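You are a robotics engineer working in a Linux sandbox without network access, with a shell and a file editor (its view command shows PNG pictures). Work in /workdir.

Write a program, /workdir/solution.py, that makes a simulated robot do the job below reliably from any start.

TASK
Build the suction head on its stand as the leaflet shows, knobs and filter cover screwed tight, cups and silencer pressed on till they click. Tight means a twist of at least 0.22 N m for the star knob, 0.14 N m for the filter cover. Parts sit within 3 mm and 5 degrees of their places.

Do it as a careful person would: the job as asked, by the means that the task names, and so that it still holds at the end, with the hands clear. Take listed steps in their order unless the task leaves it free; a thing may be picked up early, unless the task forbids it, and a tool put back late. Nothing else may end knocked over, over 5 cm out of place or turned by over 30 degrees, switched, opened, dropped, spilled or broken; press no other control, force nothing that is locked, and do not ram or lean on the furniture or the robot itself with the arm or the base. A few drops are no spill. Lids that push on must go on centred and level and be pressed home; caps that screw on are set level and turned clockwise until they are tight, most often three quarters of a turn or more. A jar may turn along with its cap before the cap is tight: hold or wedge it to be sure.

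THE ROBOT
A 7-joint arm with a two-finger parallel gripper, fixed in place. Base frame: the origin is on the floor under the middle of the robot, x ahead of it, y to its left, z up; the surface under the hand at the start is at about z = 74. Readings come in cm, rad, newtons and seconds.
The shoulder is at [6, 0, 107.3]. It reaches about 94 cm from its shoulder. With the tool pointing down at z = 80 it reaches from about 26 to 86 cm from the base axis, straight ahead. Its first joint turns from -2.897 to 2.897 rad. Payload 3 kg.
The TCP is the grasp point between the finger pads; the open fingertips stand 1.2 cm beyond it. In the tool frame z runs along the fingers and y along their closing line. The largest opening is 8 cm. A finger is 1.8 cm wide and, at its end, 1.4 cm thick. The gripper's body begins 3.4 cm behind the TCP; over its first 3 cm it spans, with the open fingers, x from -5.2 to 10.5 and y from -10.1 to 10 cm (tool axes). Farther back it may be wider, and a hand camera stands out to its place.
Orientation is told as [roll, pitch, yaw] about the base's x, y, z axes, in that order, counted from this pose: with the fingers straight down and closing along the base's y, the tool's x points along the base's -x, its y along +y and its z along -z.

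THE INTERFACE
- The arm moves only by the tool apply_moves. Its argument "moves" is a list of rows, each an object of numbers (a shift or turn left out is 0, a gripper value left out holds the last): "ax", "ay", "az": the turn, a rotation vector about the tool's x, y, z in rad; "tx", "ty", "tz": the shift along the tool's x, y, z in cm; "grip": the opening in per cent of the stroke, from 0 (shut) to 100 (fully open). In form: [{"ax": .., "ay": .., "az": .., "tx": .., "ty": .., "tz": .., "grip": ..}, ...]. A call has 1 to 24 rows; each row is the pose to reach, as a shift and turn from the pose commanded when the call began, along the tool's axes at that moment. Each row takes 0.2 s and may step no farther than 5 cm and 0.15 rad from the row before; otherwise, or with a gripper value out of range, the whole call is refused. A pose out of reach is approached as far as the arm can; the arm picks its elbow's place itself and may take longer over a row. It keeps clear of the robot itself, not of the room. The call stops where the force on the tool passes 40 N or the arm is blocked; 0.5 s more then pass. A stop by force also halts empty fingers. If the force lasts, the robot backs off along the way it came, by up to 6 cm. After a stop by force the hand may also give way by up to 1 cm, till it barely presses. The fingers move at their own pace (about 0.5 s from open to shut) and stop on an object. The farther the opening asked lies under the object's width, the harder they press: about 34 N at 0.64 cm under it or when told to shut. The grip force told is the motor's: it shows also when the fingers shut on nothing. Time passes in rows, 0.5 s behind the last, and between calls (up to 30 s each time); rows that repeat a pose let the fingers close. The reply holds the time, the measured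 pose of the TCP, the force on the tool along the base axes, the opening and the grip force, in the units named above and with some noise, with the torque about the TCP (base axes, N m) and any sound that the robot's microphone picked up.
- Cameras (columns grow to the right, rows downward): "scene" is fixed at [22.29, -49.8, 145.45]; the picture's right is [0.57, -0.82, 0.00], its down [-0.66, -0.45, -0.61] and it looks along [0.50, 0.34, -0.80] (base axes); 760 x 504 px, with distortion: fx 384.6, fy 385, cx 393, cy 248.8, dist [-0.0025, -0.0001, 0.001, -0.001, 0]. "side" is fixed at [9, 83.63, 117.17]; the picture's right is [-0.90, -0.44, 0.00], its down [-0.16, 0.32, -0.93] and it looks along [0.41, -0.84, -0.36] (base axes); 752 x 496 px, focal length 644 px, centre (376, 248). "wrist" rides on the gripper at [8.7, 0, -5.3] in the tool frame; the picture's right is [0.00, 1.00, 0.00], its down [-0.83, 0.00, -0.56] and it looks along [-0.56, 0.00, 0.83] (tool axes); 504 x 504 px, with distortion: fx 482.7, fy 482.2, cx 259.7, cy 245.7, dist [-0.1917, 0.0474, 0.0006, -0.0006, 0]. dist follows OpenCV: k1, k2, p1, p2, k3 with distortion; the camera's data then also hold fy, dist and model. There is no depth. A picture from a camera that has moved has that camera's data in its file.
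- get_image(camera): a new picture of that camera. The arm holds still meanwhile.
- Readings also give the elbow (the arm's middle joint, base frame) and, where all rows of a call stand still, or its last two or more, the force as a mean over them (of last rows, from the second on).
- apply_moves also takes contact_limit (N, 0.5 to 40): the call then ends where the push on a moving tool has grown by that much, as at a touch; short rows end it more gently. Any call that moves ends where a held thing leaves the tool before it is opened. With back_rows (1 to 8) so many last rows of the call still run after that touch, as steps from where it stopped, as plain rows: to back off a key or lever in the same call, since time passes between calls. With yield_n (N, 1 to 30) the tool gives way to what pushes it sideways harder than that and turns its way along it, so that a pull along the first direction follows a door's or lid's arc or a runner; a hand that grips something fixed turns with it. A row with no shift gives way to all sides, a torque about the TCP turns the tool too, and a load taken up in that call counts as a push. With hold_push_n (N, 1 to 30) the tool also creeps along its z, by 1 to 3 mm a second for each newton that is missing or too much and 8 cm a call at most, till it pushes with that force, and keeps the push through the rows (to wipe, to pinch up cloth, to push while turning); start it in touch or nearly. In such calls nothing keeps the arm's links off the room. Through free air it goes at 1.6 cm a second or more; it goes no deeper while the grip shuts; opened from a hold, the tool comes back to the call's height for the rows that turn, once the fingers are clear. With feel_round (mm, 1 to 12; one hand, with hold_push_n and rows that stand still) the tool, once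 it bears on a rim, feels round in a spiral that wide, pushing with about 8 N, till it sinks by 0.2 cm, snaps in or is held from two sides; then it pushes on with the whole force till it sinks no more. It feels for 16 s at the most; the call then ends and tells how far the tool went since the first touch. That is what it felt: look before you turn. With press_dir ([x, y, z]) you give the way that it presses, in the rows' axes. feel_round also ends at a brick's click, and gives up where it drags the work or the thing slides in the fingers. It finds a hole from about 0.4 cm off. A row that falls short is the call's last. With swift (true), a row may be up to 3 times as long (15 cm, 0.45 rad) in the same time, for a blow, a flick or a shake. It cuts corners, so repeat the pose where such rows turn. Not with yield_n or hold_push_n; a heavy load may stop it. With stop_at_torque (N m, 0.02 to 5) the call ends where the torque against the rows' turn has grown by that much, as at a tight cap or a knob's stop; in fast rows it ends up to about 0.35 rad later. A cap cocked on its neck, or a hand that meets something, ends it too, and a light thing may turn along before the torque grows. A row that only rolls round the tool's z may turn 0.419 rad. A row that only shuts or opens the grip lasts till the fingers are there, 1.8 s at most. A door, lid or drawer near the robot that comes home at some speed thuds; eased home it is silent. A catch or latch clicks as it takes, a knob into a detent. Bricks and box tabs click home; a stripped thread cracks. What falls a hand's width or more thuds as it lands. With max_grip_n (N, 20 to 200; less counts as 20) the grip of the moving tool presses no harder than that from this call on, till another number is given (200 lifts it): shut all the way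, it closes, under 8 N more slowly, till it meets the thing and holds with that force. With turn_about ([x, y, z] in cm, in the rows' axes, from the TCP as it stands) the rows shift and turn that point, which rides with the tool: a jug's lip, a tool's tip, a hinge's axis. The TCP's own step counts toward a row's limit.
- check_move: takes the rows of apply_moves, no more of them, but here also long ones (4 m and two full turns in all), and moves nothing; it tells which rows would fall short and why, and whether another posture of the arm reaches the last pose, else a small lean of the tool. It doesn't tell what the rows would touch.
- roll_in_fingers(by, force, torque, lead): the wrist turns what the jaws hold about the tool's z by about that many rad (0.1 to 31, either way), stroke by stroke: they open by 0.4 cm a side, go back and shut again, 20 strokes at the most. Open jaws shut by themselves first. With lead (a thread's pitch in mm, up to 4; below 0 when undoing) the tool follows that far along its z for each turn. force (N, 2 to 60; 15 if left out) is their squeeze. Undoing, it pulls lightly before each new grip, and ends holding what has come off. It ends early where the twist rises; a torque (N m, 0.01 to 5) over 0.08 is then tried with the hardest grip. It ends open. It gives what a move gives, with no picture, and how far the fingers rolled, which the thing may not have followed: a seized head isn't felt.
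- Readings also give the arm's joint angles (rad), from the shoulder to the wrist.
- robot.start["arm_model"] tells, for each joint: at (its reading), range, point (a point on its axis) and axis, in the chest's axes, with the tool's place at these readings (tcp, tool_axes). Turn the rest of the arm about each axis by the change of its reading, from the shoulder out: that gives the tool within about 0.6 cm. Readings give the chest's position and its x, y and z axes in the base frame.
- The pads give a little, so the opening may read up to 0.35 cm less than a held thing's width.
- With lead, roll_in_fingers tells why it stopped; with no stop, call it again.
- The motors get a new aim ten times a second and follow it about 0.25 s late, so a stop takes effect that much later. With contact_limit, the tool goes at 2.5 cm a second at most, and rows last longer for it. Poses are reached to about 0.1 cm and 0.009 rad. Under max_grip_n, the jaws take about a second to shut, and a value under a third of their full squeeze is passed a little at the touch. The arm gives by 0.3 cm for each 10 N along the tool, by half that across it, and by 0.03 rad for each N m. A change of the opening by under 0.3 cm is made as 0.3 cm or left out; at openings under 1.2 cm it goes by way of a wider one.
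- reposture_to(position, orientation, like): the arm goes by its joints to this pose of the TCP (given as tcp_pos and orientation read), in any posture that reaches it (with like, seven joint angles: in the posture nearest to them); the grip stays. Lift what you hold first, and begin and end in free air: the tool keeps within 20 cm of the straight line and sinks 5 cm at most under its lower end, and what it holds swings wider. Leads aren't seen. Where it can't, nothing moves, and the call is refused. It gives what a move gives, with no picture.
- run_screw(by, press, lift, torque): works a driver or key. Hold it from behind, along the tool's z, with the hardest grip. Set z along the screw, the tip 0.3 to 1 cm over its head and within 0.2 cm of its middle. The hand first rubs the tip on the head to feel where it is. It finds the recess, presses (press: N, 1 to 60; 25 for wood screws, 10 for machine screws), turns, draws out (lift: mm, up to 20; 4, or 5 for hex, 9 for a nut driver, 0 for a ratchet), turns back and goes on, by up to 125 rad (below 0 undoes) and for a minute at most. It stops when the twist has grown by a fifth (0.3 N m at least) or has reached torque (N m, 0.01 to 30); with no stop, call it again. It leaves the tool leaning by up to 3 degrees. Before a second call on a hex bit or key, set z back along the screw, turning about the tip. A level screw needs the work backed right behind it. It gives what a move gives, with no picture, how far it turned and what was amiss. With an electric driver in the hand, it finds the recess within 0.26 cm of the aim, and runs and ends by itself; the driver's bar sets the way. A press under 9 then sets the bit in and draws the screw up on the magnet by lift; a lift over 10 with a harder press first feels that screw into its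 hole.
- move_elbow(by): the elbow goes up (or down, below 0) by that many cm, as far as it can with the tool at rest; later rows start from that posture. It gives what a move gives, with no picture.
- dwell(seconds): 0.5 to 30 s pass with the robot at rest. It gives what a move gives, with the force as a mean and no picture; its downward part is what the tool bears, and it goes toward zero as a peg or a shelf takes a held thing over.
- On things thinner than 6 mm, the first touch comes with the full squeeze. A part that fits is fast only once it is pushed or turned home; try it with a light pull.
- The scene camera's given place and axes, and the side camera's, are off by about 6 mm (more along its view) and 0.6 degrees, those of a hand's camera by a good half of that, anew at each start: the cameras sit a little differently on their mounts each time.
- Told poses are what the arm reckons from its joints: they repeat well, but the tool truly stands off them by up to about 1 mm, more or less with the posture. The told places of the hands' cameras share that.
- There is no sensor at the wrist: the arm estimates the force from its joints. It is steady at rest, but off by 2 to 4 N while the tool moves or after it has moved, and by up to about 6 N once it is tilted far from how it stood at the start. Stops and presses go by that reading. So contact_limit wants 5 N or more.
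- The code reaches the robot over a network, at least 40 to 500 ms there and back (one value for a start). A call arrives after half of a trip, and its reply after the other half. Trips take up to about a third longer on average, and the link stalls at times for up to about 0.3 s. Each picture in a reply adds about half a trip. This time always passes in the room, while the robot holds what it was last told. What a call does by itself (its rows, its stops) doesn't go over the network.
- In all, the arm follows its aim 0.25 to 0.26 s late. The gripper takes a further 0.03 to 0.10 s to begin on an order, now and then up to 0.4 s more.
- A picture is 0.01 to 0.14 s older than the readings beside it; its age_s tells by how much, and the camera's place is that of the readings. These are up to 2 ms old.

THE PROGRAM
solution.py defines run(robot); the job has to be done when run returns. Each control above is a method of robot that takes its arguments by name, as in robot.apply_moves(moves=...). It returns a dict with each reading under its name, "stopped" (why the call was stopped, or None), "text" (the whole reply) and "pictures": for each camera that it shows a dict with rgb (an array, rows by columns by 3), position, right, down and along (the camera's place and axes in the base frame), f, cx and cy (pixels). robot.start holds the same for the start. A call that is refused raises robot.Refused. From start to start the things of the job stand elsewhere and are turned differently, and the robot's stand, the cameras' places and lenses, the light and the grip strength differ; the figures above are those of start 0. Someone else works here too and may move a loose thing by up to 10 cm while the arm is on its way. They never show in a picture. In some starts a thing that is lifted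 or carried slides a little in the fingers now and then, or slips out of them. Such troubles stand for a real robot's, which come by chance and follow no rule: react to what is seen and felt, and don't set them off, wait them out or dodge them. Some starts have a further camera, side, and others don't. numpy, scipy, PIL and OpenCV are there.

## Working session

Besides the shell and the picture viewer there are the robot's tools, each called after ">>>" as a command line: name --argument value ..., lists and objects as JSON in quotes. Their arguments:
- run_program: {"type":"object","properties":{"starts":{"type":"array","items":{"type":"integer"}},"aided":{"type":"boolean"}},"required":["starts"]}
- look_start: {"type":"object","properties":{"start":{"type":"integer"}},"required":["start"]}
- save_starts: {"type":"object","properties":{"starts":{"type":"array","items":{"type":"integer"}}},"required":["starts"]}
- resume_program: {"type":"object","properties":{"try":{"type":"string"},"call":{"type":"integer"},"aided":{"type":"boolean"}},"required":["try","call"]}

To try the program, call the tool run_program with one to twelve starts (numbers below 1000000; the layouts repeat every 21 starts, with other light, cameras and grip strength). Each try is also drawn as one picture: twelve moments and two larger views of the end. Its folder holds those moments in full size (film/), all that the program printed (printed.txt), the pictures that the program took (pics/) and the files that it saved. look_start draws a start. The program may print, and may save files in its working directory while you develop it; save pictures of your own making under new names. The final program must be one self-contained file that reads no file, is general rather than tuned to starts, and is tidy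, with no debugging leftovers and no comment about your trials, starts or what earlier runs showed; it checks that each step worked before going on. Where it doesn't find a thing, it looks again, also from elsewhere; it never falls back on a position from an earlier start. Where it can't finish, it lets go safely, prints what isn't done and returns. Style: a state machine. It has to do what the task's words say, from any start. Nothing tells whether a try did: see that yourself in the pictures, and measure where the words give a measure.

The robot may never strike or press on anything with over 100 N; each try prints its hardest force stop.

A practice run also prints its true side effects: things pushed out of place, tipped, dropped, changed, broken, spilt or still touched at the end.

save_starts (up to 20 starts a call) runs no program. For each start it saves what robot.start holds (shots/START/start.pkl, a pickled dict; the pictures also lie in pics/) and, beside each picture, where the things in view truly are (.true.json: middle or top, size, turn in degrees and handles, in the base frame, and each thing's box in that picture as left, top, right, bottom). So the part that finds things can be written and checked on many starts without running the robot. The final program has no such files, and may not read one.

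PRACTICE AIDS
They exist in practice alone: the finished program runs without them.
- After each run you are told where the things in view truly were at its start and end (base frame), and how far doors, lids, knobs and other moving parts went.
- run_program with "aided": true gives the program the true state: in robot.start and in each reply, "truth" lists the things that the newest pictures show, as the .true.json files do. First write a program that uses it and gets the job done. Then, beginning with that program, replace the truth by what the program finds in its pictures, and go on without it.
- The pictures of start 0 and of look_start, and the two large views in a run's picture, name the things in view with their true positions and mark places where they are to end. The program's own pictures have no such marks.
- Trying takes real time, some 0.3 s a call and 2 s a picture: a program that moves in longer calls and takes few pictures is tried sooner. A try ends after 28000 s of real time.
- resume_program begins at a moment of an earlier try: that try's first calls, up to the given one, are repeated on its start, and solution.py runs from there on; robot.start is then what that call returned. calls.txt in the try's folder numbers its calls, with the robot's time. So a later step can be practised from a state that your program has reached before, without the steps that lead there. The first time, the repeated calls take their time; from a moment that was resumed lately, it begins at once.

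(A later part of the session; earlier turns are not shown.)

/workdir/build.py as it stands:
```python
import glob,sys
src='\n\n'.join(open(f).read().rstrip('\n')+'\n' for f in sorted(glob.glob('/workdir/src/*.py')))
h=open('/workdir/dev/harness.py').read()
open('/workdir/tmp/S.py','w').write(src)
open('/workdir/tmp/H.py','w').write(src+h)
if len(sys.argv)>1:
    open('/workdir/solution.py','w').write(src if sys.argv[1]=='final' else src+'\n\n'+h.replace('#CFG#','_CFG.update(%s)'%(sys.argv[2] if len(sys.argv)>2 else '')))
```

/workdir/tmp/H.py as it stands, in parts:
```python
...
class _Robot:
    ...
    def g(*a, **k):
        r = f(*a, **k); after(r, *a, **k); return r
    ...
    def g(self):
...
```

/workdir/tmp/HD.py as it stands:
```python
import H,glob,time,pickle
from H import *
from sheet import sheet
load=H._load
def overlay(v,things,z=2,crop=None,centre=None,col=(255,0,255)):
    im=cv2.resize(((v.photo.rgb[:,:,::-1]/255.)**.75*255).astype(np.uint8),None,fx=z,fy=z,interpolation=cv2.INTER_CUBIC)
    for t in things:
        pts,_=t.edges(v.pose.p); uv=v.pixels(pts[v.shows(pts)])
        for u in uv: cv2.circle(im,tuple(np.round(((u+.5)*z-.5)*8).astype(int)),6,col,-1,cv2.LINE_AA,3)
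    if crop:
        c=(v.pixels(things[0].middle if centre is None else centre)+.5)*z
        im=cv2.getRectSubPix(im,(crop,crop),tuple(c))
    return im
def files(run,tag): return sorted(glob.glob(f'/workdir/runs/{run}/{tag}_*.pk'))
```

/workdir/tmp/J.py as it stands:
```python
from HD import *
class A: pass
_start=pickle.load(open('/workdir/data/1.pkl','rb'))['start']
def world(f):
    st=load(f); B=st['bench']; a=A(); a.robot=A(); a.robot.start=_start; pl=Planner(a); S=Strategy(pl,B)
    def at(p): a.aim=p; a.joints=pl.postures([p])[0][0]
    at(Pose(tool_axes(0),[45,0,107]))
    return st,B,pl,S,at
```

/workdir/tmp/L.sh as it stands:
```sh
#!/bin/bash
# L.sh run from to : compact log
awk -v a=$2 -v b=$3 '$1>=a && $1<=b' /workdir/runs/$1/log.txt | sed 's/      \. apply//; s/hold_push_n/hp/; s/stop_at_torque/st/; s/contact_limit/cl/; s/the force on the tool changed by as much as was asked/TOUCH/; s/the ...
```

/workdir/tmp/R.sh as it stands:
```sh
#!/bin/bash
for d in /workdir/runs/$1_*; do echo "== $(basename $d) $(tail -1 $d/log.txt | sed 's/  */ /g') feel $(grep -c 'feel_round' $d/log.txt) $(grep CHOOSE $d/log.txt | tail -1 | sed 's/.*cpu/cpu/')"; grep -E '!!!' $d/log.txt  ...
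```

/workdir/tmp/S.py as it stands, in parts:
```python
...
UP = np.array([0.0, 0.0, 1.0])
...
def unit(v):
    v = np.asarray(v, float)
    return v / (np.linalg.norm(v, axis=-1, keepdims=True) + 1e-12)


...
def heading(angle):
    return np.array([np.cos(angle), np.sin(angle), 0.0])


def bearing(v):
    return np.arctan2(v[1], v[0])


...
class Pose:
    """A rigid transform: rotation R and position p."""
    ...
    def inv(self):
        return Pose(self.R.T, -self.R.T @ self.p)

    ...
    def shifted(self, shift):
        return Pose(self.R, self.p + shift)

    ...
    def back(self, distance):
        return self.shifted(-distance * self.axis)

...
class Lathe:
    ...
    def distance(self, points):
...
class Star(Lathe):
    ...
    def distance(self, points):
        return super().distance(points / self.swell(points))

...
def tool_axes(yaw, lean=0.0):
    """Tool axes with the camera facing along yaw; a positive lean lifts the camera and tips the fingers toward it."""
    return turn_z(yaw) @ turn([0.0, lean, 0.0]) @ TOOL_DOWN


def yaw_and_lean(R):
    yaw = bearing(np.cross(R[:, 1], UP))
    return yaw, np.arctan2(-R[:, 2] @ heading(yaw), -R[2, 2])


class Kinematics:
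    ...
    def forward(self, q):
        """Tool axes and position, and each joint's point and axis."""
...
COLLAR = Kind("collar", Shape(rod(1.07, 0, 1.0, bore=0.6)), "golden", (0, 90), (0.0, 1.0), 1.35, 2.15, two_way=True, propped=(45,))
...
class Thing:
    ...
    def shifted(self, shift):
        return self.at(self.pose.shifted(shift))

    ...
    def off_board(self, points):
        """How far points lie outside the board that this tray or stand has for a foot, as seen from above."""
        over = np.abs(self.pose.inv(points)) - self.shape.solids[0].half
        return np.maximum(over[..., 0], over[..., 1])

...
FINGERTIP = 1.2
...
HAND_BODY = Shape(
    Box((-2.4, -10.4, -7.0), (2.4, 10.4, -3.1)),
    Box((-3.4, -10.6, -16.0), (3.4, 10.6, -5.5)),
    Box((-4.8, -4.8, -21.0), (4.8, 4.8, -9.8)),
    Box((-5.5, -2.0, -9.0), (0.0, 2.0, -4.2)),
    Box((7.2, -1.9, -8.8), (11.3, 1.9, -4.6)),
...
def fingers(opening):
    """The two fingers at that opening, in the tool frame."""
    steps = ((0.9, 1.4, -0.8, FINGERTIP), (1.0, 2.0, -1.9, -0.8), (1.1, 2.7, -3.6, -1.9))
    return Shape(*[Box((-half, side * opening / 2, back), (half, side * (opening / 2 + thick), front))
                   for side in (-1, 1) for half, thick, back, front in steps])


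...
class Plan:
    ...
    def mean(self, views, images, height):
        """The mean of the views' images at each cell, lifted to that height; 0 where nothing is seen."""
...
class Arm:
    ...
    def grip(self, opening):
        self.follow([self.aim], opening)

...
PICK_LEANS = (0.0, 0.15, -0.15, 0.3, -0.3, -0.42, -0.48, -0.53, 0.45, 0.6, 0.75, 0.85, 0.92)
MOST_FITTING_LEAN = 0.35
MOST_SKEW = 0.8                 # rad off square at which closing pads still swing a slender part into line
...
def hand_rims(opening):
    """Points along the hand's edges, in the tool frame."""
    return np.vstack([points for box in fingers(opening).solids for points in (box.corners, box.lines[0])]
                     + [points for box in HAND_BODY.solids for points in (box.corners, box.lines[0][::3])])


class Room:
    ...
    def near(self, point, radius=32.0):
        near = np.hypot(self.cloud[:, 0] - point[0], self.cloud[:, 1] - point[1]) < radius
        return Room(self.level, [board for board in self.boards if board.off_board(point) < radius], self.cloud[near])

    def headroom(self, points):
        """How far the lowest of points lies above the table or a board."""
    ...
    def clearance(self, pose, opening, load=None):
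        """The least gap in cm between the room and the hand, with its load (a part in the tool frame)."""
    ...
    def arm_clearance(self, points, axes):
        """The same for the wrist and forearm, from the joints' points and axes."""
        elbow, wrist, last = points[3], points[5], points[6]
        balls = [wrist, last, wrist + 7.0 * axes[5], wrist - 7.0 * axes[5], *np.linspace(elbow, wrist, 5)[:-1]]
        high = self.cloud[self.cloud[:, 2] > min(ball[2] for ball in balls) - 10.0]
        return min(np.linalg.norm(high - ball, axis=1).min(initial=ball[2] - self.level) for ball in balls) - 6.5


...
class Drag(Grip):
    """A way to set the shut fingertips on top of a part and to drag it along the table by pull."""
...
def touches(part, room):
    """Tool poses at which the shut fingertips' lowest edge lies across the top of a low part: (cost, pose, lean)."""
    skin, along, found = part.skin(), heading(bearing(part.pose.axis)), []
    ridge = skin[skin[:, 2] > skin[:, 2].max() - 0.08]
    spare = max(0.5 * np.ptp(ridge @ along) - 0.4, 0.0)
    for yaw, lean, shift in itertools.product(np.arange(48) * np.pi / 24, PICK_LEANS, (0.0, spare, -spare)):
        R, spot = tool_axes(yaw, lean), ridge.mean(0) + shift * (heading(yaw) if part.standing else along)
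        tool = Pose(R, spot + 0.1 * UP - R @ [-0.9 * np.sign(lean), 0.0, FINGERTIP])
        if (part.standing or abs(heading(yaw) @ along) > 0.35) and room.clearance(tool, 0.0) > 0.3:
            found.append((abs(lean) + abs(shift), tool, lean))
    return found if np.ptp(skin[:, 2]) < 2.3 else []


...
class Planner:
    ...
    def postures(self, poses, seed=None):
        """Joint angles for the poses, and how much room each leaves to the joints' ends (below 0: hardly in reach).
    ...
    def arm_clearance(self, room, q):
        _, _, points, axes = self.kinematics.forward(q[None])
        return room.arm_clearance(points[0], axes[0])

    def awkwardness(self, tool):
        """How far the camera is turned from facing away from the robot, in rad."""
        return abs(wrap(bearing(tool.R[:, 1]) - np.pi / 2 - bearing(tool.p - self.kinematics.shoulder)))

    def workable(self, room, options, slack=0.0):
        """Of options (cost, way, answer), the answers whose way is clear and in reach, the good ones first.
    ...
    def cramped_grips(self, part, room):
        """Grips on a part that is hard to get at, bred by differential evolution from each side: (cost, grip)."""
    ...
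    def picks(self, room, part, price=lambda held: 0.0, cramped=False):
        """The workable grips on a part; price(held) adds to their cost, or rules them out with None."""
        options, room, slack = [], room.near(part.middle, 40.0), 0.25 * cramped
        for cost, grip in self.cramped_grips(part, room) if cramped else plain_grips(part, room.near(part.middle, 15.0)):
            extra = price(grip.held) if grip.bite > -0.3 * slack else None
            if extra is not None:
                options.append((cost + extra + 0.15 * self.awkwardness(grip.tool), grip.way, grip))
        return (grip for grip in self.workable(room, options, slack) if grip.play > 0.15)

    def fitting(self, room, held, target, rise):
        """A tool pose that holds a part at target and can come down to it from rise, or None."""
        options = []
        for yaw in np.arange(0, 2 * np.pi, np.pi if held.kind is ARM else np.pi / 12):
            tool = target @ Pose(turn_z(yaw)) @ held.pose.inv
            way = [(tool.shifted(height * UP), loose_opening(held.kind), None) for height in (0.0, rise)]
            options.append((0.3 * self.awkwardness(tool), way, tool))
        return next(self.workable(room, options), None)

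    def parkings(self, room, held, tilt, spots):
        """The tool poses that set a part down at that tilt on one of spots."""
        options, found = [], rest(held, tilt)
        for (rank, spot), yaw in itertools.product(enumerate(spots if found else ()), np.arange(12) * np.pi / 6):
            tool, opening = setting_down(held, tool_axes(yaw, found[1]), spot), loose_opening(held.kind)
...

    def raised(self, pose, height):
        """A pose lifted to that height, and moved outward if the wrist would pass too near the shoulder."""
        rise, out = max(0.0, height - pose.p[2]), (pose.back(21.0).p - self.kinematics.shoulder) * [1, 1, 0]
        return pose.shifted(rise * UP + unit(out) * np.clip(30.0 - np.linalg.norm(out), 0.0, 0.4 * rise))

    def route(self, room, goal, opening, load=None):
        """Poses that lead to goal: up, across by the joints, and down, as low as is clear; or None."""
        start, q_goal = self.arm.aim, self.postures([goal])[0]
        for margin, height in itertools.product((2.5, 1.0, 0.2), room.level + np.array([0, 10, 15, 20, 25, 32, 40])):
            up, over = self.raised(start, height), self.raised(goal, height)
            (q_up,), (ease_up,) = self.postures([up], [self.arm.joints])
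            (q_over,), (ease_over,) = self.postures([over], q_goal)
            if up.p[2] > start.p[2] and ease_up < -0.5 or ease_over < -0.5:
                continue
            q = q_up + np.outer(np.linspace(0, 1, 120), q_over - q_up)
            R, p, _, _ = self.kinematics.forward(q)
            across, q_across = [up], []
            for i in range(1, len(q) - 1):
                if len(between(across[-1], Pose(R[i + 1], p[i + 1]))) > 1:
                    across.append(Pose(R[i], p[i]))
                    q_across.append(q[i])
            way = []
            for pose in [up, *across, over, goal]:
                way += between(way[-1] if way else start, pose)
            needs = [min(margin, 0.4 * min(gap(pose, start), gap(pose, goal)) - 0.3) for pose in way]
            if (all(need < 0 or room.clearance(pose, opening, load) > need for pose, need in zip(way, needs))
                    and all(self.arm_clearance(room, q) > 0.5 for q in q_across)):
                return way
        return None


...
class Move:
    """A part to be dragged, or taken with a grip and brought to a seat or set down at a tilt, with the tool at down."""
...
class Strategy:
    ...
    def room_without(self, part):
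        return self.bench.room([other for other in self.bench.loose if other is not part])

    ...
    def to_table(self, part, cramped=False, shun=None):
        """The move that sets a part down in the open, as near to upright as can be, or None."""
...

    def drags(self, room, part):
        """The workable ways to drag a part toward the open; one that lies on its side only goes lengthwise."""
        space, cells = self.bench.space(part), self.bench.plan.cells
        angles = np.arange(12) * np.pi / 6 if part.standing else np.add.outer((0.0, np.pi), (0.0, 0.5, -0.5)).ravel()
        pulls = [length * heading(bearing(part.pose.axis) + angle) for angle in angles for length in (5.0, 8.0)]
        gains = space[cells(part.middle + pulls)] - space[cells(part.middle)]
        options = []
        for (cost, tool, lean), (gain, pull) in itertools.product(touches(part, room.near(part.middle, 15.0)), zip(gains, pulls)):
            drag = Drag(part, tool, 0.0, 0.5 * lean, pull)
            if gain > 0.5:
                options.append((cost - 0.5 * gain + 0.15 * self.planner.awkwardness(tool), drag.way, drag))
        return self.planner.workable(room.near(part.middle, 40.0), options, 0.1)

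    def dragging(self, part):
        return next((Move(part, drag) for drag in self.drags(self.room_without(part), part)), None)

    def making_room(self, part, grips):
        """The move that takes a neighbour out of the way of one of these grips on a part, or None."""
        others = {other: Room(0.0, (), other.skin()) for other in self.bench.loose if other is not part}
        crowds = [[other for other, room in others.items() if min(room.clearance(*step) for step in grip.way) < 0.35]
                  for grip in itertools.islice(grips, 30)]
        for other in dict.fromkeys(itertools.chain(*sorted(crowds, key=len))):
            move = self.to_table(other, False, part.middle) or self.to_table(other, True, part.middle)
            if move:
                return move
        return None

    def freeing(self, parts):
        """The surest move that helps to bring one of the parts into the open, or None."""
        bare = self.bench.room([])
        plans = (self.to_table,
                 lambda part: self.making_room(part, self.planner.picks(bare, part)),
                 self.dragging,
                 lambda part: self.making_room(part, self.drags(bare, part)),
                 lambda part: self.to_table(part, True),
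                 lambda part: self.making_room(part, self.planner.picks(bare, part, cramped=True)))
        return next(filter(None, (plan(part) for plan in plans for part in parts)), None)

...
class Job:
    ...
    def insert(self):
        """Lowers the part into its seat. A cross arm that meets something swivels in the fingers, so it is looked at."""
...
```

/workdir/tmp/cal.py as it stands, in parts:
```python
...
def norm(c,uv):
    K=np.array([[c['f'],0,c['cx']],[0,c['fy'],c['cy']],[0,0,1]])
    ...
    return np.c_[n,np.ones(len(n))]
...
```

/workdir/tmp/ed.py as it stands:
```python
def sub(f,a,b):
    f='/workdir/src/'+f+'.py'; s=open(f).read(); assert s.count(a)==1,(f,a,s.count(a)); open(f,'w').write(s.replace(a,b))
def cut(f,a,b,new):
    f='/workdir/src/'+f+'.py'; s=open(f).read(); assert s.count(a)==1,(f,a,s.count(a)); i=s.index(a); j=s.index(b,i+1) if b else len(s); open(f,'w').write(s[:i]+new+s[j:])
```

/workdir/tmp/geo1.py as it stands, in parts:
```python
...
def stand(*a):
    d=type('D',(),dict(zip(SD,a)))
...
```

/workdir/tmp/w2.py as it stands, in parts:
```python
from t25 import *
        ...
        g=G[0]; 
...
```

```bash
cd /workdir; tmp/R.sh 024; grep -E '>>|!!!|study|END' runs/024_start14/log.txt | sed 's/  */ /g' | cut -d' ' -f2- | cut -c1-210
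```

```text
== 024_start10 1055 2104.9 END 20 setbacks 2 turned [np.float64(19.1), np.float64(39.7), np.float64(39.4)] feel 8 cpu 177 mem 638
 147 365.3 !!! grasp Setback('the fingers did not get the filter element right') 
 883 1791.1 !!! park Setback('the collar did not stay as it was set down') 
== 024_start13  765 1826.2 END 20 setbacks 0 turned [np.float64(19.1), np.float64(38.5), np.float64(38.8)] feel 6 cpu 123 mem 525
== 024_start14 1597 3102.3 END 15 setbacks 13 turned [np.float64(19.4), np.float64(38.8), np.float64(38.9)] feel 2 cpu 1547 mem 667
 91 214.4 !!! grasp Setback('the collar has slipped out') 
 192 429.2 !!! park Setback('the ejector has slipped out') 
 267 562.4 !!! approach Setback('there is no clear way') 
 884 1697.8 !!! grasp Setback('the fingers did not get the spring right') 
 997 1931.5 !!! choose Setback('no spring is in sight and within reach') 
1175 2283.8 !!! park Setback('the collar has slipped out') 
1226 2360.5 !!! choose Setback('no collar is in sight and within reach') 
1343 2604.3 !!! grasp Setback('the collar has slipped out') 
1410 2730.8 !!! choose Setback('no collar is in sight and within reach') 
1456 2820.3 !!! choose Setback('no collar is in sight and within reach') 
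1503 2912.6 !!! choose Setback('no collar is in sight and within reach') 
1550 3006.8 !!! choose Setback('no collar is in sight and within reach') 
1597 3102.3 !!! choose Setback('no collar is in sight and within reach') 
== 024_start17  853 1768.4 END 20 setbacks 1 turned [np.float64(19.3), np.float64(38.6), np.float64(38.8)] feel 6 cpu 203 mem 590
 569 1234.7 !!! choose Setback('no spring is in sight and within reach') 
== 024_start19  810 1656.2 END 20 setbacks 0 turned [np.float64(19.1), np.float64(38.6), np.float64(38.7)] feel 6 cpu 158 mem 489
== 024_start9  770 1454.8 END 20 setbacks 0 turned [np.float64(19.3), np.float64(38.9), np.float64(39.1)] feel 5 cpu 110 mem 519
58 100.7 study 23 views 28s trays 2 doubts 6 20 of 20 collar [35.7 61.04 75.15] t48; collar [45.88 61.01 75.16] t48; ejector [36.52 18.15 75.1 ] t90; silencer [58.66 1.61 74.9 ] t90; spring [29.35 43.67 74.73] 
82 176.6 study 35 views 17s trays 2 doubts 5 20 of 20 collar [35.73 61.04 75.15] t47; collar [45.95 61.02 75.13] t46; ejector [36.56 18.18 75.1 ] t90; silencer [58.73 1.59 74.9 ] t90; spring [29.52 43.68 74.73]
82 176.6 >> collar [45.47 36.64 74.5 ] t0 to table 0 yaw/lean [0.82 0.6 ] open 3.5 slant 0.00 skew -0.00 at [-0.37 15.67 0.5 ]
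91 214.4 !!! grasp Setback('the collar has slipped out') 
137 275.2 study 23 views 17s trays 2 doubts 7 20 of 20 collar [45.89 60.99 75.2 ] t46; collar [35.7 61.06 75.16] t47; ejector [36.53 18.15 75.1 ] t90; silencer [58.68 1.61 74.9 ] t90; spring [29.43 43.7 74.73] 
166 348.0 study 37 views 15s trays 2 doubts 5 20 of 20 ejector [36.57 18.23 75.1 ] t90; collar [45.9 61.03 75.18] t46; silencer [58.72 1.6 74.9 ] t90; collar [35.71 61.06 75.17] t46; spring [29.42 43.68 74.73] 
166 348.0 >> ejector [36.57 18.23 75.1 ] t90 to table 90 yaw/lean [-0.04 0.15] open 3.6 slant 0.00 skew -0.00 at [-9.28 -2.74 1.1 ]
182 409.9 >> ejector [ 58.23 -23.86 75.1 ] t90 to table 0 yaw/lean [ 2.62 -0.48] open 3.6 slant 0.00 skew -0.00 at [ 12.36 -44.84 1.1 ]
192 429.2 !!! park Setback('the ejector has slipped out') 
238 490.3 study 23 views 16s trays 2 doubts 7 20 of 20 collar [45.86 60.95 75.15] t46; collar [35.7 61.03 75.07] t47; silencer [58.63 1.6 74.9 ] t90; ejector [ 56.21 -28.03 75.1 ] t90; spring [29.42 43.64 74.73
267 562.4 study 37 views 12s trays 2 doubts 5 20 of 20 collar [45.9 61.01 75.17] t47; collar [35.72 61.05 75.16] t47; silencer [58.73 1.56 74.9 ] t90; ejector [ 56.27 -28.04 75.1 ] t90; spring [29.52 43.67 74.7
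267 562.4 >> ejector [ 56.27 -28.04 75.1 ] t90 to table 0 yaw/lean [0.96 0.92] open 3.6 slant 0.00 skew 0.00 at [ 10.4 -49.02 1.1 ]
267 562.4 !!! approach Setback('there is no clear way') 
314 655.5 study 23 views 16s trays 2 doubts 6 20 of 20 collar [45.88 60.98 75.22] t47; collar [35.71 61.04 75.17] t47; silencer [58.68 1.61 74.9 ] t90; ejector [ 56.25 -28.03 75.1 ] t90; spring [29.35 43.7 74.7
339 722.6 study 35 views 12s trays 2 doubts 5 20 of 20 collar [45.93 61.02 75.17] t46; collar [35.73 61.07 75.16] t46; silencer [58.73 1.59 74.9 ] t90; ejector [ 56.29 -28.04 75.1 ] t90; spring [29.36 43.69 74.
339 722.6 >> ejector [ 56.29 -28.04 75.1 ] t90 to table 0 yaw/lean [0.95 0.92] open 3.6 slant 0.00 skew -0.00 at [ 10.42 -49.01 1.1 ]
355 786.2 >> ejector [ 57.19 -26.6 76.08] t0 to seat yaw/lean [-0.32 0. ] open 3.6 slant 0.00 skew -0.00 at [ 11.32 -47.58 2.08]
374 819.3 >> filter element [31.06 9.78 75.5 ] t0 to seat yaw/lean [0.28 0.3 ] open 3.4 slant 0.00 skew -0.00 at [-14.79 -11.18 1.51]
393 849.0 >> filter cover [ 31.65 -22.09 77.12] t0 to seat yaw/lean [-0.82 0. ] open 5.3 slant 0.00 skew 0.00 at [-14.21 -43.06 3.13]
494 1006.2 >> silencer [58.73 1.59 74.9 ] t90 to table 90 yaw/lean [-0.99 0. ] open 2.6 slant 0.00 skew 0.00 at [ 12.88 -19.39 0.9 ]
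511 1046.5 >> silencer [ 61.67 -17.93 74.9 ] t90 to table 0 yaw/lean [ 2.61 -0.48] open 3.2 slant 0.00 skew -0.00 at [ 15.8 -38.91 0.9 ]
527 1078.7 >> silencer [ 61.97 -18.09 75.17] t0 to seat yaw/lean [-0.25 0. ] open 3.2 slant 0.00 skew 0.00 at [ 16.11 -39.07 1.18]
551 1118.5 >> cross arm [57.34 13.45 77.08] t0 to seat yaw/lean [-0.8 0. ] open 2.4 slant 0.00 skew -0.00 at [11.49 -7.53 3.09]
571 1153.7 >> cross arm [44.21 1.45 77.08] t0 to seat yaw/lean [-1.92 0.3 ] open 2.4 slant 0.00 skew -0.00 at [ -1.65 -19.52 3.08]
591 1191.9 >> star knob [68.23 -6.34 75.23] t0 to seat yaw/lean [-0.8 0. ] open 4.9 slant 0.00 skew 0.00 at [ 22.37 -27.32 1.23]
718 1400.8 >> star knob [57.8 -7.82 75.23] t0 to seat yaw/lean [-0.14 0. ] open 4.9 slant 0.00 skew -0.00 at [ 11.94 -28.79 1.24]
835 1601.5 >> spring [28.17 17.43 75.3 ] t0 to seat yaw/lean [0.15 0.3 ] open 2.9 slant 0.00 skew -0.00 at [-17.68 -3.54 1.3 ]
856 1641.7 >> spring [61.83 52.9 75.3 ] t0 to seat yaw/lean [-0.05 0. ] open 2.9 slant 0.00 skew -0.00 at [16. 31.92 1.3 ]
876 1681.0 >> spring [40.54 70.17 75.3 ] t0 to seat yaw/lean [1.08 0. ] open 2.9 slant 0.00 skew -0.00 at [-5.29 49.21 1.3 ]
884 1697.8 !!! grasp Setback('the fingers did not get the spring right') 
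932 1765.5 study 23 views 4s trays 2 doubts 3 9 of 10 collar [45.86 60.96 75.22] t48; collar [35.69 61.02 75.21] t47; spring [29.36 43.7 74.73] t90
945 1795.0 study 29 views 4s trays 2 doubts 3 9 of 10 collar [45.9 61.02 75.16] t47; collar [35.7 61.06 75.14] t46; spring [29.51 43.69 74.73] t90
945 1795.0 >> spring [29.51 43.69 74.73] t90 to table 90 yaw/lean [-0.01 0.6 ] open 2.9 slant 0.00 skew -0.00 at [-16.32 22.73 0.73]
960 1855.1 >> spring [56.52 1.21 74.73] t90 to table 0 yaw/lean [-3.14 -0.48] open 2.9 slant 0.00 skew 0.00 at [ 10.67 -19.76 0.73]
977 1893.4 >> spring [51.87 -0.51 75.3 ] t0 to seat yaw/lean [1.37 0. ] open 2.9 slant 0.00 skew -0.00 at [ 6.01 -21.48 1.3 ]
997 1931.5 !!! choose Setback('no spring is in sight and within reach') 
1991.1 study 23 views 5s trays 2 doubts 5 8 of 9 collar [35.69 61. 75.14] t46; collar [45.85 60.96 75.19] t48
2028.4 study 31 views 4s trays 2 doubts 2 9 of 9 collar [45.9 61.01 75.17] t47; collar [35.71 61.07 75.14] t46
2028.4 >> collar [60.12 28.93 74.5 ] t0 to table 0 yaw/lean [0.34 0. ] open 3.5 slant 0.00 skew 0.00 at [14.28 7.95 0.5 ]
2063.5 >> spring [42.25 77.21 75.29] t0 to table 0 yaw/lean [ 1.75 -0.53] open 2.9 slant 0.00 skew -0.00 at [-3.57 56.24 1.3 ]
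2127.9 >> spring [49.4 -0.13 75.3 ] t0 to seat yaw/lean [1.7 0. ] open 2.9 slant 0.00 skew -0.00 at [ 3.55 -21.1 1.3 ]
2163.8 >> collar [60.28 -2.88 74.5 ] t0 to seat yaw/lean [-0.18 0. ] open 3.5 slant 0.00 skew 0.00 at [ 14.43 -23.85 0.5 ]
2196.6 >> collar [45.9 61.01 75.17] t47 to table 0 yaw/lean [1.57 0.15] open 3.5 slant 0.00 skew -0.00 at [ 0.07 40.04 1.17]
2229.3 >> collar [57.46 1.55 74.5 ] t0 to seat yaw/lean [-0.1 0. ] open 3.5 slant 0.00 skew 0.00 at [ 11.6 -19.43 0.5 ]
2261.5 >> collar [35.71 61.07 75.14] t46 to table 0 yaw/lean [1.58 0.3 ] open 3.5 slant 0.00 skew -0.00 at [-10.11 40.1 1.14]
2283.8 !!! park Setback('the collar has slipped out') 
2344.8 study 23 views 4s trays 2 doubts 1 6 of 6 collar [64.65 9.68 75.07] t90
2360.5 study 25 views 3s trays 2 doubts 1 6 of 6 collar [64.66 9.65 75.07] t90
2360.5 !!! choose Setback('no collar is in sight and within reach') 
2450.1 study 23 views 4s trays 2 doubts 1 6 of 6 collar [64.6 9.65 75.07] t90
2465.7 study 25 views 3s trays 2 doubts 1 6 of 6 collar [64.61 9.62 75.07] t90
2465.7 >> collar [64.61 9.62 75.07] t90 to DRAG [-4.36 -2.45 0. ] yaw/lean [ 0.39 -0.15] open 0.0 slant -0.07 skew -0.37 at [ 18.75 -11.36 1.07]
2555.3 study 23 views 3s trays 2 doubts 0 6 of 6 
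2555.3 >> collar [61.46 8.16 74.5 ] t0 to seat yaw/lean [0.18 0. ] open 3.5 slant 0.00 skew -0.00 at [ 15.61 -12.82 0.5 ]
2604.3 !!! grasp Setback('the collar has slipped out') 
2663.6 study 23 views 3s trays 2 doubts 0 6 of 6 
2663.6 >> collar [61.38 8.16 74.5 ] t0 to seat yaw/lean [0.2 0. ] open 3.5 slant 0.00 skew -0.00 at [ 15.52 -12.81 0.5 ]
2730.8 !!! choose Setback('no collar is in sight and within reach') 
2820.3 study 23 views 3s trays 2 doubts 0 5 of 5 
2820.3 !!! choose Setback('no collar is in sight and within reach') 
2912.6 study 23 views 3s trays 2 doubts 0 5 of 5 
2912.6 !!! choose Setback('no collar is in sight and within reach') 
3006.8 study 23 views 3s trays 2 doubts 0 5 of 5 
3006.8 !!! choose Setback('no collar is in sight and within reach') 
3102.3 study 23 views 3s trays 2 doubts 0 5 of 5 
3102.3 !!! choose Setback('no collar is in sight and within reach') 
3102.3 END 15 setbacks 13 turned [np.float64(19.4), np.float64(38.8), np.float64(38.9)]
```

```bash
cd /workdir; ls runs/024_start14 | grep state | head -5 | tr '\n' ' '; cat > tmp/x2.py <<'E'
from J import *
import time
st,B,pl,S,at=world('/workdir/runs/024_start14/state_0166.pk')
for p in B.loose:
    if B.stand.off_board(p.middle)<10: print(p.kind.name,B.stand.pose.inv(p.middle),round(np.degrees(p.tilt)))
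part=min((p for p in B.loose if p.kind is COLLAR),key=lambda p:B.stand.off_board(p.middle))
for nm,room in (('all',S.room_without(part)),('bare',B.room([]))):
    t=time.time(); r=pl.cramped_grips(part,room.near(part.middle,40)); c,g=r[0]
    print(nm,'flaws %.2f bite %.2f play %.2f open %.1f slant %.2f'%(c/10,g.bite,g.play,g.opening,g.slant),yaw_and_lean(g.tool.R),np.array([room.clearance(*s) for s in g.way]),B.stand.pose.inv(g.tool.p),time.time()-t)
    print(len(touches(part,room.near(part.middle,15))))
E
cd tmp; python3 x2.py
```

```text
state_0082.pk state_0166.pk state_0182.pk state_0267.pk state_0339.pk cross arm [11.53 -7.49  3.08] 0
collar [14.29  7.95  0.5 ] 0
ejector [-9.28 -2.74  1.1 ] 90
collar [-0.5   9.18  0.5 ] 0
filter element [-14.75 -11.17   1.51] 0
all flaws 22.19 bite -0.34 play 1.37 open 5.2 slant -0.46 (np.float64(3.118662582653815), np.float64(0.9186645029494898)) [-0.33 -0.38  0.46  0.76  1.9 ] [-0.98  9.19  2.3 ] 26.695821523666382
0
bare flaws 22.28 bite -0.33 play 1.36 open 5.2 slant -0.46 (np.float64(3.110790801764665), np.float64(0.9045999759445379)) [-0.41 -0.41  0.42  0.84  2.02] [-0.95  9.19  2.3 ] 25.24923872947693
0
```

```bash
cd /workdir; tmp/L.sh 024_start14 82 92; tmp/L.sh 024_start14 263 268 q; ls runs/024_start14/pics | head -3;  ls runs/024_start14/pics | wc -l
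```

```text
 82 study 35 views 17s trays 2 doubts 5 20 of 20 collar [35.73 61.04 75.15] t47; collar [45.95 61.02 75.13] t46; ejector [36.56 18.18 75.1 ] t90; silencer [58.73 1.59 74.9 ] t90; spring [29.52 43.68 74.73] t90
 82 CHOOSE cpu 73 mem 572
 82 >> collar [45.47 36.64 74.5 ] t0 to table 0 yaw/lean [0.82 0.6 ] open 3.5 slant 0.00 skew -0.00 at [-0.37 15.67 0.5 ]
 82 APPROACH 
 83 12 [48.27 39.71 81.81] F [ 1. 2. -1.] Mz 0.31 w 3.48 g 0 
 84 relocated 0.70 collar [45.56 36.71 74.5 ] t0 moved [0.09 0.07 0. ] true-est [ 0.04 -0.01 -0. ] tilt 0
 84 REACH_IN 
 85 1 [48.44 39.82 81.8 ] F [-0. 1. 0.] Mz 0.35 w 3.48 g 0 
 86 8 {'cl': 7.0} [46.92 38.13 78.52] F [ 2. 3. -0.] Mz 0.18 w 3.48 g 0 
 87 14 {'cl': 7.0} [46.05 37.35 76.91] F [2. 1. 2.] Mz 0.21 w 3.48 g 0 
 88 11 {'cl': 7.0} [45.64 36.7 75.66] F [1. 2. 1.] Mz 0.09 w 3.48 g 0 
 88 GRASP 
 89 1 [45.64 36.7 75.65] F [1. 2. 1.] Mz 0.09 w 2.08 g 24 
 90 1 [45.66 36.7 75.73] F [1. 3. 0.] Mz 0.03 w 2.08 g 24 
 91 5 [48.39 39.81 81.78] F [ 2. 2. -0.] Mz -0.02 w 0.00 g 19 row 5: the held thing left the tool
 91 !!! grasp Setback('the collar has slipped out') 
 91 RECOVER 
 91 SURVEY 
 92 23 [ 29.15 -22.22 106.98] F [ 1. 2. -0.] Mz 0.07 w 8.00 g 0 
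 264 11 [38.04 67.47 88.08] F [-2. -1. -2.] Mz -0.01 w 8.00 g 0 q [ 1.3 0.9 -0.2 1.3 0.2 1. 0.2] 
 266 11 [41.04 68.54 88.55] F [-1. 3. -1.] Mz 0.13 w 8.00 g 0 q [ 1.2 1.1 -0.1 0.9 -0.1 1.3 -0.8] 
 267 study 37 views 12s trays 2 doubts 5 20 of 20 collar [45.9 61.01 75.17] t47; collar [35.72 61.05 75.16] t47; silencer [58.73 1.56 74.9 ] t90; ejector [ 56.27 -28.04 75.1 ] t90; spring [29.52 43.67 74.73] t90
 267 CHOOSE cpu 209 mem 652
 267 >> ejector [ 56.27 -28.04 75.1 ] t90 to table 0 yaw/lean [0.96 0.92] open 3.6 slant 0.00 skew 0.00 at [ 10.4 -49.02 1.1 ]
 267 APPROACH 
 267 !!! approach Setback('there is no clear way') 
 267 RECOVER 
 267 SURVEY 
 268 24 [ 58.5 -3.45 108.25] F [-1. 4. -2.] Mz 0.18 w 8.00 g 0 q [ 0.6 0.1 -0.6 1.9 -0.1 1.4 -0.5] 
000_scene.json
000_scene.png
000_side.json
938
```

```bash
cd /workdir; cat > tmp/x3.py <<'E'
from J import *
import time,re
st,B,pl,S,at=world('/workdir/runs/024_start14/state_0339.pk')
st2=load('/workdir/runs/024_start14/state_0355.pk')
g=st2['move'].grip
print(yaw_and_lean(g.tool.R),g.tool.p, pl.postures([g.tool,g.standoff]))
q=np.array([[1.2,1.1,-0.1,0.9,-0.1,1.3,-0.8]])
R,p,_,_=pl.kinematics.forward(q); pl.arm.aim=Pose(R[0],[41.04,68.54,88.55]); pl.arm.joints=pl.postures([pl.arm.aim],q)[0][0]
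print(p,pl.arm.joints)
room=B.room(); self=pl; goal=g.standoff; opening=8
print(pl.route(room,goal,8.0) is not None)
start, q_goal = self.arm.aim, self.postures([goal])[0]
for height in room.level + np.array([0, 10, 15, 20, 25, 32, 40]):
    up, over = self.raised(start, height), self.raised(goal, height)
    (q_up,), (ease_up,) = self.postures([up], [self.arm.joints])
    (q_over,), (ease_over,) = self.postures([over], q_goal)
    q = q_up + np.outer(np.linspace(0, 1, 30), q_over - q_up)
    R, p, _, _ = self.kinematics.forward(q)
    print(height-room.level,ease_up,ease_over,q_over,min(room.clearance(Pose(a,b),8) for a,b in zip(R,p)),min(self.arm_clearance(room,x) for x in q))
E
cd tmp; python3 x3.py
```

```text
(np.float64(0.9541205203566971), np.float64(0.920000017128157)) [ 56.88 -27.15  75.98] (array([[-0.02,  0.84, -0.28,  1.79, -0.74,  1.07, -0.66],
       [ 0.04,  0.79, -0.23,  1.72, -0.69,  1.22, -0.68]]), array([0.73, 0.79]))
[[40.11 67.76 84.46]] [ 1.19  1.14 -0.1   0.72 -0.1   1.44 -0.82]
False
0.0 0.111028220318691 0.790106629822774 [ 0.04  0.79 -0.23  1.72 -0.69  1.22 -0.68] -3.3915466377540553 -5.257595857437223
10.0 0.111028220318691 0.8621695885969646 [ 0.04  0.72 -0.24  1.75 -0.69  1.25 -0.71] -3.399663247529966 -3.923131617092546
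15.0 0.10671749645009979 0.9578723021077377 [ 0.06  0.62 -0.25  1.77 -0.69  1.31 -0.76] -3.3969346108337404 -1.9900145966262013
20.0 -0.01057741684973515 1.043277846072916 [ 0.07  0.53 -0.25  1.77 -0.69  1.38 -0.81] -2.7112781542471307 0.29572259513943866
25.0 -1.0 1.117195664651317 [ 0.08  0.46 -0.26  1.76 -0.7   1.45 -0.86] -0.9690279048761372 2.6053680287383134
32.0 -1.0 1.1991819086487792 [ 0.09  0.38 -0.27  1.7  -0.71  1.56 -0.94] 3.0 8.52495456449595
40.0 -1.0 1.2574511940084239 [ 0.11  0.32 -0.27  1.59 -0.72  1.69 -1.04] 3.0 33.38246915766439
```

```bash
cd /workdir; python3 - <<'E'
import sys; sys.path.insert(0,'tmp')
from ed import *
cut('f_plan','    def raised(self','    def route','''    def raised(self, pose, height):
        """A pose lifted to that height, and moved out or in if the wrist is near the shoulder or far from it."""
        rise, out = max(0.0, height - pose.p[2]), (pose.back(21.0).p - self.kinematics.shoulder) * [1, 1, 0]
        reach = np.linalg.norm(out)
        return pose.shifted(rise * UP + unit(out) * np.clip(np.clip(reach, 30.0, 58.0) - reach, -0.5 * rise, 0.4 * rise))

''')
sub('f_plan','MOST_FITTING_LEAN = 0.35','TOUCH_LEANS = PICK_LEANS + (0.97, 1.04, 1.12, 1.2)\nMOST_FITTING_LEAN = 0.35')
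sub('f_plan','np.arange(48) * np.pi / 24, PICK_LEANS, (0.0, spare, -spare))','np.arange(48) * np.pi / 24, TOUCH_LEANS, (0.0, spare, -spare))')
sub('f_plan','room.clearance(tool, 0.0) > 0.3:','room.clearance(tool, 0.0) > 0.05:')
sub('f_plan','def drags(self, room, part):','def drags(self, room, part, slack=0.1):')
sub('f_plan','options, 0.1)','options, slack)')
sub('f_plan','''    def dragging(self, part):
        return next((Move(part, drag) for drag in self.drags(self.room_without(part), part)), None)''','''    def dragging(self, part, slack=0.1):
        return next((Move(part, drag) for drag in self.drags(self.room_without(part), part, slack)), None)''')
sub('f_plan','''                 lambda part: self.to_table(part, True),
''','''                 lambda part: self.dragging(part, 0.25),
                 lambda part: self.to_table(part, True),
''')
E
python3 build.py; cd tmp; python3 x3.py; cat > x4.py <<'E'
from J import *
import time,sys
st,B,pl,S,at=world('/workdir/runs/024_start14/state_0166.pk')
part=min((p for p in B.loose if p.kind is COLLAR),key=lambda p:B.stand.off_board(p.middle))
for sl in (0.1,0.25):
    t=time.time(); m=S.dragging(part,sl); room=S.room_without(part)
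    print(sl,time.time()-t,m and (yaw_and_lean(m.grip.tool.R),B.stand.pose.inv(m.grip.tool.p),m.grip.pull,np.array([room.clearance(*s) for s in m.grip.way])))
E
python3 x4.py
```

```text
(np.float64(0.9541205203566971), np.float64(0.920000017128157)) [ 56.88 -27.15  75.98] (array([[-0.02,  0.84, -0.28,  1.79, -0.74,  1.07, -0.66],
       [ 0.04,  0.79, -0.23,  1.72, -0.69,  1.22, -0.68]]), array([0.73, 0.79]))
[[40.11 67.76 84.46]] [ 1.19  1.14 -0.1   0.72 -0.1   1.44 -0.82]
True
0.0 0.111028220318691 0.790106629822774 [ 0.04  0.79 -0.23  1.72 -0.69  1.22 -0.68] -3.3915466377540553 -5.257595857437223
10.0 0.111028220318691 0.9040482892096516 [ 0.05  0.67 -0.24  1.82 -0.7   1.23 -0.69] -3.388073013225108 -3.1894079779447213
15.0 0.15286426143733037 0.9902298236008079 [ 0.07  0.51 -0.26  1.95 -0.72  1.26 -0.7 ] -2.971549099233286 -0.02434627729710037
20.0 0.4286442711636097 0.8978994224217455 [ 0.09  0.36 -0.27  2.04 -0.74  1.32 -0.73] 0.26532643799501054 5.29868782707546
25.0 0.5787644316189755 0.9138526769087957 [ 0.1   0.28 -0.27  2.02 -0.74  1.4  -0.79] 3.0 8.944382911419368
32.0 0.7002857901471939 0.9663073421455185 [ 0.12  0.18 -0.28  1.97 -0.75  1.52 -0.87] 3.0 14.409389321195569
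40.0 0.7513668273418446 1.0687099795030701 [ 0.14  0.11 -0.28  1.87 -0.76  1.66 -0.97] 3.0 39.55578835878853
0.1 2.8377914428710938 None
0.25 2.30763840675354 None
```

```bash
cd /workdir/tmp; cat > x5.py <<'E'
from J import *
import time,sys
st,B,pl,S,at=world('/workdir/runs/024_start14/state_0166.pk')
part=min((p for p in B.loose if p.kind is COLLAR),key=lambda p:B.stand.off_board(p.middle))
room=S.room_without(part)
T=touches(part,room.near(part.middle,15)); print(len(T))
skin=part.skin(); ridge = skin[skin[:, 2] > skin[:, 2].max() - 0.08]; print(len(ridge),np.ptp(ridge,axis=0),ridge.mean(0),part.middle,B.level)
for L in (0.85,0.92,0.97,1.04):
  for sh in (0.67,0.8,0.9):
    yaw=bearing(B.stand.pose.R[:,0]); R=tool_axes(yaw,L); spot=ridge.mean(0)-sh*heading(yaw)
    tool = Pose(R, spot + 0.1 * UP - R @ [-0.9 * np.sign(L), 0.0, FINGERTIP])
    loc=tool.inv(room.cloud)
    d=HAND_BODY.distance(loc); i=d.argmin()
    print(L,sh,'%.2f'%room.clearance(tool,0.0),'head %.2f'%room.headroom(tool(hand_rims(0.0))),'body %.2f'%d[i],loc[i],B.stand.pose.inv(room.cloud[i]),'fing %.2f'%fingers(0.0).distance(loc).min())
E
python3 x5.py
```

```text
4
41 [2.12 2.13 0.  ] [45.34 30.15 75.  ] [45.34 30.15 74.5 ] 73.99827407027516
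0.85 0.67 -1.72 head 0.95 body -1.72 [ 0.55 -8.34 -4.82] [2.4  0.84 6.17] fing -0.78
0.85 0.8 -1.82 head 0.95 body -1.82 [ 0.46 -8.34 -4.92] [2.4  0.84 6.17] fing -0.72
0.85 0.9 -1.89 head 0.21 body -1.89 [ 0.4  -8.34 -4.99] [2.4  0.84 6.17] fing -0.79
0.92 0.67 -1.43 head 0.50 body -1.43 [ 0.97  3.02 -4.71] [ 2.4  12.2   6.17] fing -0.73
0.92 0.8 -1.51 head 0.50 body -1.51 [ 0.89  3.02 -4.81] [ 2.4  12.2   6.17] fing -0.76
0.92 0.9 -1.57 head -0.28 body -1.57 [ 0.83  3.02 -4.89] [ 2.4  12.2   6.17] fing -0.68
0.97 0.67 -1.27 head 0.17 body -1.27 [ 0.92 -8.76 -4.37] [2.4  0.42 5.75] fing -0.60
0.97 0.8 -1.38 head 0.17 body -1.38 [ 0.84 -8.76 -4.48] [2.4  0.42 5.75] fing -0.61
0.97 0.9 -1.46 head -0.64 body -1.46 [ 0.79 -8.76 -4.56] [2.4  0.42 5.75] fing -0.67
1.04 0.67 -1.22 head -0.28 body -1.22 [-0.1  -9.18 -4.34] [ 3.2 -0.   4.6] fing -0.47
1.04 0.8 -1.33 head -1.13 body -1.33 [-0.15 -8.76 -4.43] [3.17 0.42 4.6 ] fing -0.54
1.04 0.9 -1.41 head -1.13 body -1.41 [-0.2  -8.76 -4.51] [3.17 0.42 4.6 ] fing -0.50
```

```bash
cd /workdir/tmp; sed -i 's/yaw=bearing(B.stand.pose.R\[:,0\]); R=tool_axes(yaw,L); spot=ridge.mean(0)-sh\*heading(yaw)/yaw=bearing(B.stand.pose.R[:,0])+np.pi; R=tool_axes(yaw,L); spot=ridge.mean(0)+sh*heading(yaw)/' x5.py; cat >> x5.py <<'E'
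for c,t,l in T: print(c,yaw_and_lean(t.R),room.clearance(t,0.0),pl.postures([t,t.back(7)]))
for p in B.loose:
    if B.stand.off_board(p.middle)<20: print(p.kind.name,B.stand.pose.inv(p.middle))
print(S.making_room(part,S.drags(B.room([]),part)), len(list(S.drags(B.room([]),part,0.25))))
E
python3 x5.py
```

```text
4
41 [2.12 2.13 0.  ] [45.34 30.15 75.  ] [45.34 30.15 74.5 ] 73.99827407027516
0.85 0.67 -0.07 head 1.10 body 0.00 [ 2.4  -3.02 -3.34] [-2.4  12.2   6.58] fing -0.07
0.85 0.8 -0.03 head 1.10 body 0.09 [ 2.49 -3.02 -3.24] [-2.4  12.2   6.58] fing -0.03
0.85 0.9 -0.01 head 1.10 body 0.16 [ 2.56 -3.02 -3.17] [-2.4  12.2   6.58] fing -0.01
0.92 0.67 0.06 head 0.72 body 0.25 [ 2.38 10.02 -2.85] [-2.4  -0.84  6.17] fing 0.06
0.92 0.8 0.13 head 0.72 body 0.36 [ 2.46 10.02 -2.74] [-2.4  -0.84  6.17] fing 0.13
0.92 0.9 0.20 head 0.72 body 0.45 [ 2.52 10.02 -2.66] [-2.4  -0.84  6.17] fing 0.20
0.97 0.67 0.19 head 0.36 body 0.46 [ 2.58 10.02 -2.68] [-2.4  -0.84  6.17] fing 0.19
0.97 0.8 0.28 head 0.36 body 0.59 [ 2.65 10.02 -2.57] [-2.4  -0.84  6.17] fing 0.28
0.97 0.9 0.34 head 0.36 body 0.69 [ 2.71 10.02 -2.49] [-2.4  -0.84  6.17] fing 0.34
1.04 0.67 0.17 head -0.13 body 0.78 [ 1.09  9.18 -2.32] [-3.2  0.   4.6] fing 0.41
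1.04 0.8 0.17 head -0.13 body 0.81 [-4.04 11.09 -5.55] [-8.71 -1.92  1.81] fing 0.47
1.04 0.9 0.17 head -0.13 body 0.77 [-3.99 11.09 -5.46] [-8.71 -1.92  1.81] fing 0.52
1.7040604078071122 (np.float64(3.010692959690218), np.float64(1.0400000000000003)) 0.12004495510725673 (array([[ 1.44,  0.62, -0.52,  2.38, -1.92,  0.69, -0.1 ],
       [ 1.43,  0.42, -0.39,  2.53, -1.8 ,  0.83, -0.21]]), array([0.56, 0.41]))
1.584060407807112 (np.float64(3.141592653589793), np.float64(0.92)) 0.051587536340818474 (array([[ 1.41,  0.59, -0.57,  2.38, -2.16,  0.53, -0.04],
       [ 1.33,  0.33, -0.41,  2.57, -2.02,  0.67, -0.23]]), array([0.56, 0.36]))
1.634060407807112 (np.float64(3.141592653589793), np.float64(0.97)) 0.18775872663342114 (array([[ 1.41,  0.59, -0.55,  2.39, -2.15,  0.6 , -0.02],
       [ 1.36,  0.35, -0.4 ,  2.58, -2.02,  0.74, -0.19]]), array([0.54, 0.36]))
1.7040604078071122 (np.float64(3.141592653589793), np.float64(1.04)) 0.17049397714189068 (array([[ 1.42,  0.61, -0.52,  2.41, -2.13,  0.7 , -0.  ],
       [ 1.39,  0.38, -0.38,  2.59, -2.01,  0.82, -0.13]]), array([0.53, 0.35]))
cup [14.36 19.75  1.34]
cross arm [ -1.65 -19.5    3.08]
cross arm [11.53 -7.49  3.08]
collar [14.29  7.95  0.5 ]
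ejector [-9.28 -2.74  1.1 ]
collar [-0.5   9.18  0.5 ]
silencer [ 12.86 -19.38   0.9 ]
spring [-17.67  -3.59   1.3 ]
filter element [-14.75 -11.17   1.51]
spring [-16.41  22.72   0.73]
None 0
```

```bash
cd /workdir; python3 - <<'E'
import sys; sys.path.insert(0,'tmp')
from ed import *
cut('f_plan','        if (part.standing or abs(heading(yaw) @ along)','    return found if','''        clearance = room.clearance(tool, 0.0) if part.standing or abs(heading(yaw) @ along) > 0.35 else 0.0
        if clearance > 0.05:
            found.append((abs(lean) + abs(shift) + 6.0 * max(0.0, 0.5 - clearance), tool, lean))
''')
sub('f_plan','def drags(self, room, part, slack=0.1):','def drags(self, room, part):')
cut('f_plan','        options = []\n        for (cost, tool, lean), (gain, pull)','    def making_room','''        options = []
        for (cost, tool, lean), (gain, pull), steep in itertools.product(touches(part, room.near(part.middle, 15.0)), zip(gains, pulls), (0.5, 0.0)):
            drag = Drag(part, tool, 0.0, steep * lean, pull)
            if gain > 0.5:
                options.append((cost - 0.5 * gain - steep + 0.15 * self.planner.awkwardness(tool), drag.way, drag))
        return self.planner.workable(room.near(part.middle, 40.0), options, 0.25)

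    def dragging(self, part):
        return next((Move(part, drag) for drag in self.drags(self.room_without(part), part)), None)

''')
sub('f_plan','''                 lambda part: self.dragging(part, 0.25),
''','')
E
python3 build.py; cd tmp; cat > x4.py <<'E'
from J import *
import time,sys
st,B,pl,S,at=world('/workdir/runs/024_start14/state_0166.pk')
part=min((p for p in B.loose if p.kind is COLLAR),key=lambda p:B.stand.off_board(p.middle))
def sh(m,room): return m and (m.part.kind.name,B.stand.pose.inv(m.part.middle),yaw_and_lean(m.grip.tool.R),getattr(m.grip,'pull',None),np.array([room.clearance(*s) for s in m.grip.way]))
t=time.time(); print(sh(S.dragging(part),S.room_without(part)),time.time()-t)
bare=B.room([])
for d in itertools.islice(S.drags(bare,part),4): print(sh(Move(part,d),bare))
m=S.freeing([part]); print(sh(m,S.room_without(m.part)),time.time()-t)
E
python3 x4.py; python3 w2.py 18 11 3 20 | cut -c1-200
```

```text
('collar', array([-0.5 ,  9.18,  0.5 ]), (np.float64(3.141592653589793), np.float64(0.97)), array([-4.95,  6.29,  0.  ]), array([0.19, 0.4 , 0.4 , 0.4 , 0.4 , 0.4 , 1.68, 0.3 , 2.69, 1.47, 3.  , 3.  ])) 1.9075591564178467
('collar', array([-0.5 ,  9.18,  0.5 ]), (np.float64(3.141592653589793), np.float64(0.97)), array([-4.95,  6.29,  0.  ]), array([0.19, 0.4 , 0.4 , 0.4 , 0.4 , 0.4 , 1.79, 0.3 , 3.  , 1.47, 3.  , 3.  ]))
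('collar', array([-0.5 ,  9.18,  0.5 ]), (np.float64(3.141592653589793), np.float64(1.04)), array([-4.95,  6.29,  0.  ]), array([0.17, 0.17, 0.17, 0.17, 0.17, 0.17, 1.18, 0.5 , 2.45, 1.73, 3.  , 3.  ]))
('collar', array([-0.5 ,  9.18,  0.5 ]), (np.float64(3.010692959690218), np.float64(1.0400000000000003)), array([-4.95,  6.29,  0.  ]), array([0.12, 0.17, 0.17, 0.17, 0.17, 0.17, 0.91, 0.41, 2.45, 1.52, 3.  , 3.  ]))
('collar', array([-0.5 ,  9.18,  0.5 ]), (np.float64(3.141592653589793), np.float64(0.97)), array([-1.14,  7.92,  0.  ]), array([0.19, 0.33, 0.4 , 0.4 , 0.4 , 0.36, 0.87, 0.3 , 2.23, 1.47, 3.  , 3.  ]))
('collar', array([-0.5 ,  9.18,  0.5 ]), (np.float64(3.141592653589793), np.float64(0.97)), array([-4.95,  6.29,  0.  ]), array([0.19, 0.4 , 0.4 , 0.4 , 0.4 , 0.4 , 1.68, 0.3 , 2.69, 1.47, 3.  , 3.  ])) 7.2361977100372314
18 spring all 30 3s pull [ 0.99  7.94 -0.  ] yaw/lean [0.26 0.75] tip [2.92 8.17 2.17] low 1.56 out [0.35 0.1  0.93] clear 0.63 play 0.10 ease [0.47 0.28] [ 0.72  1.11 -0.07  1.1  -0.19  1.64 -0.32]
18 spring empty 30 3s pull [ 4.68  6.49 -0.  ] yaw/lean [0.26 0.75] tip [2.92 8.17 2.17] low 1.56 out [0.35 0.1  0.93] clear 0.63 play 0.10 ease [0.47 0.28] [ 0.72  1.11 -0.07  1.1  -0.19  1.64 -0.32]
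11 collar all 30 3s pull [-7.99 -0.49  0.  ] yaw/lean [ 0.   -0.48] tip [-3.37  8.58  1.52] low 1.11 out [-0.24 -0.    0.97] clear 0.40 play 0.11 ease [-0.08  0.06] [ 0.34  0.59  0.31  2.6   0.13 -0.5
11 collar empty 30 3s pull [-4.41  6.67 -0.  ] yaw/lean [ 0.   -0.48] tip [-3.37  8.58  1.52] low 1.11 out [-0.24 -0.    0.97] clear 0.40 play 0.11 ease [-0.08  0.06] [ 0.34  0.59  0.31  2.6   0.13 -0
3 spring all 30 2s pull [-4.7   1.69  0.  ] yaw/lean [-0.26 -0.42] tip [-6.5  -5.83  1.93] low 1.56 out [-0.2   0.05  0.98] clear 0.54 play 0.10 ease [0.08 0.23] [ 1.24  0.58 -0.47  2.54 -0.32 -0.35  
3 spring empty 30 3s pull [-4.7   1.69  0.  ] yaw/lean [ 0.26 -0.3 ] tip [-6.46 -5.39  1.83] low 1.56 out [-0.14 -0.04  0.99] clear 0.84 play 0.10 ease [0.28 0.35] [ 0.54  0.51  0.26  2.5   0.25 -0.15
20 ejector all 0 2s None
20 ejector empty 30 2s pull [ 0.14 -8.    0.  ] yaw/lean [-0.39  0.97] tip [  3.17 -10.47   3.03] low 1.54 out [ 0.43 -0.18  0.88] clear 0.45 play 0.11 ease [0.61 0.62] [-0.33  0.97  0.02  1.41  0.05 
```

```bash
cd /workdir; python3 build.py dev "most=4, resume='/workdir/runs/024_start14/state_0166.pk', stop_after=1"
```

```text
(no output)
```

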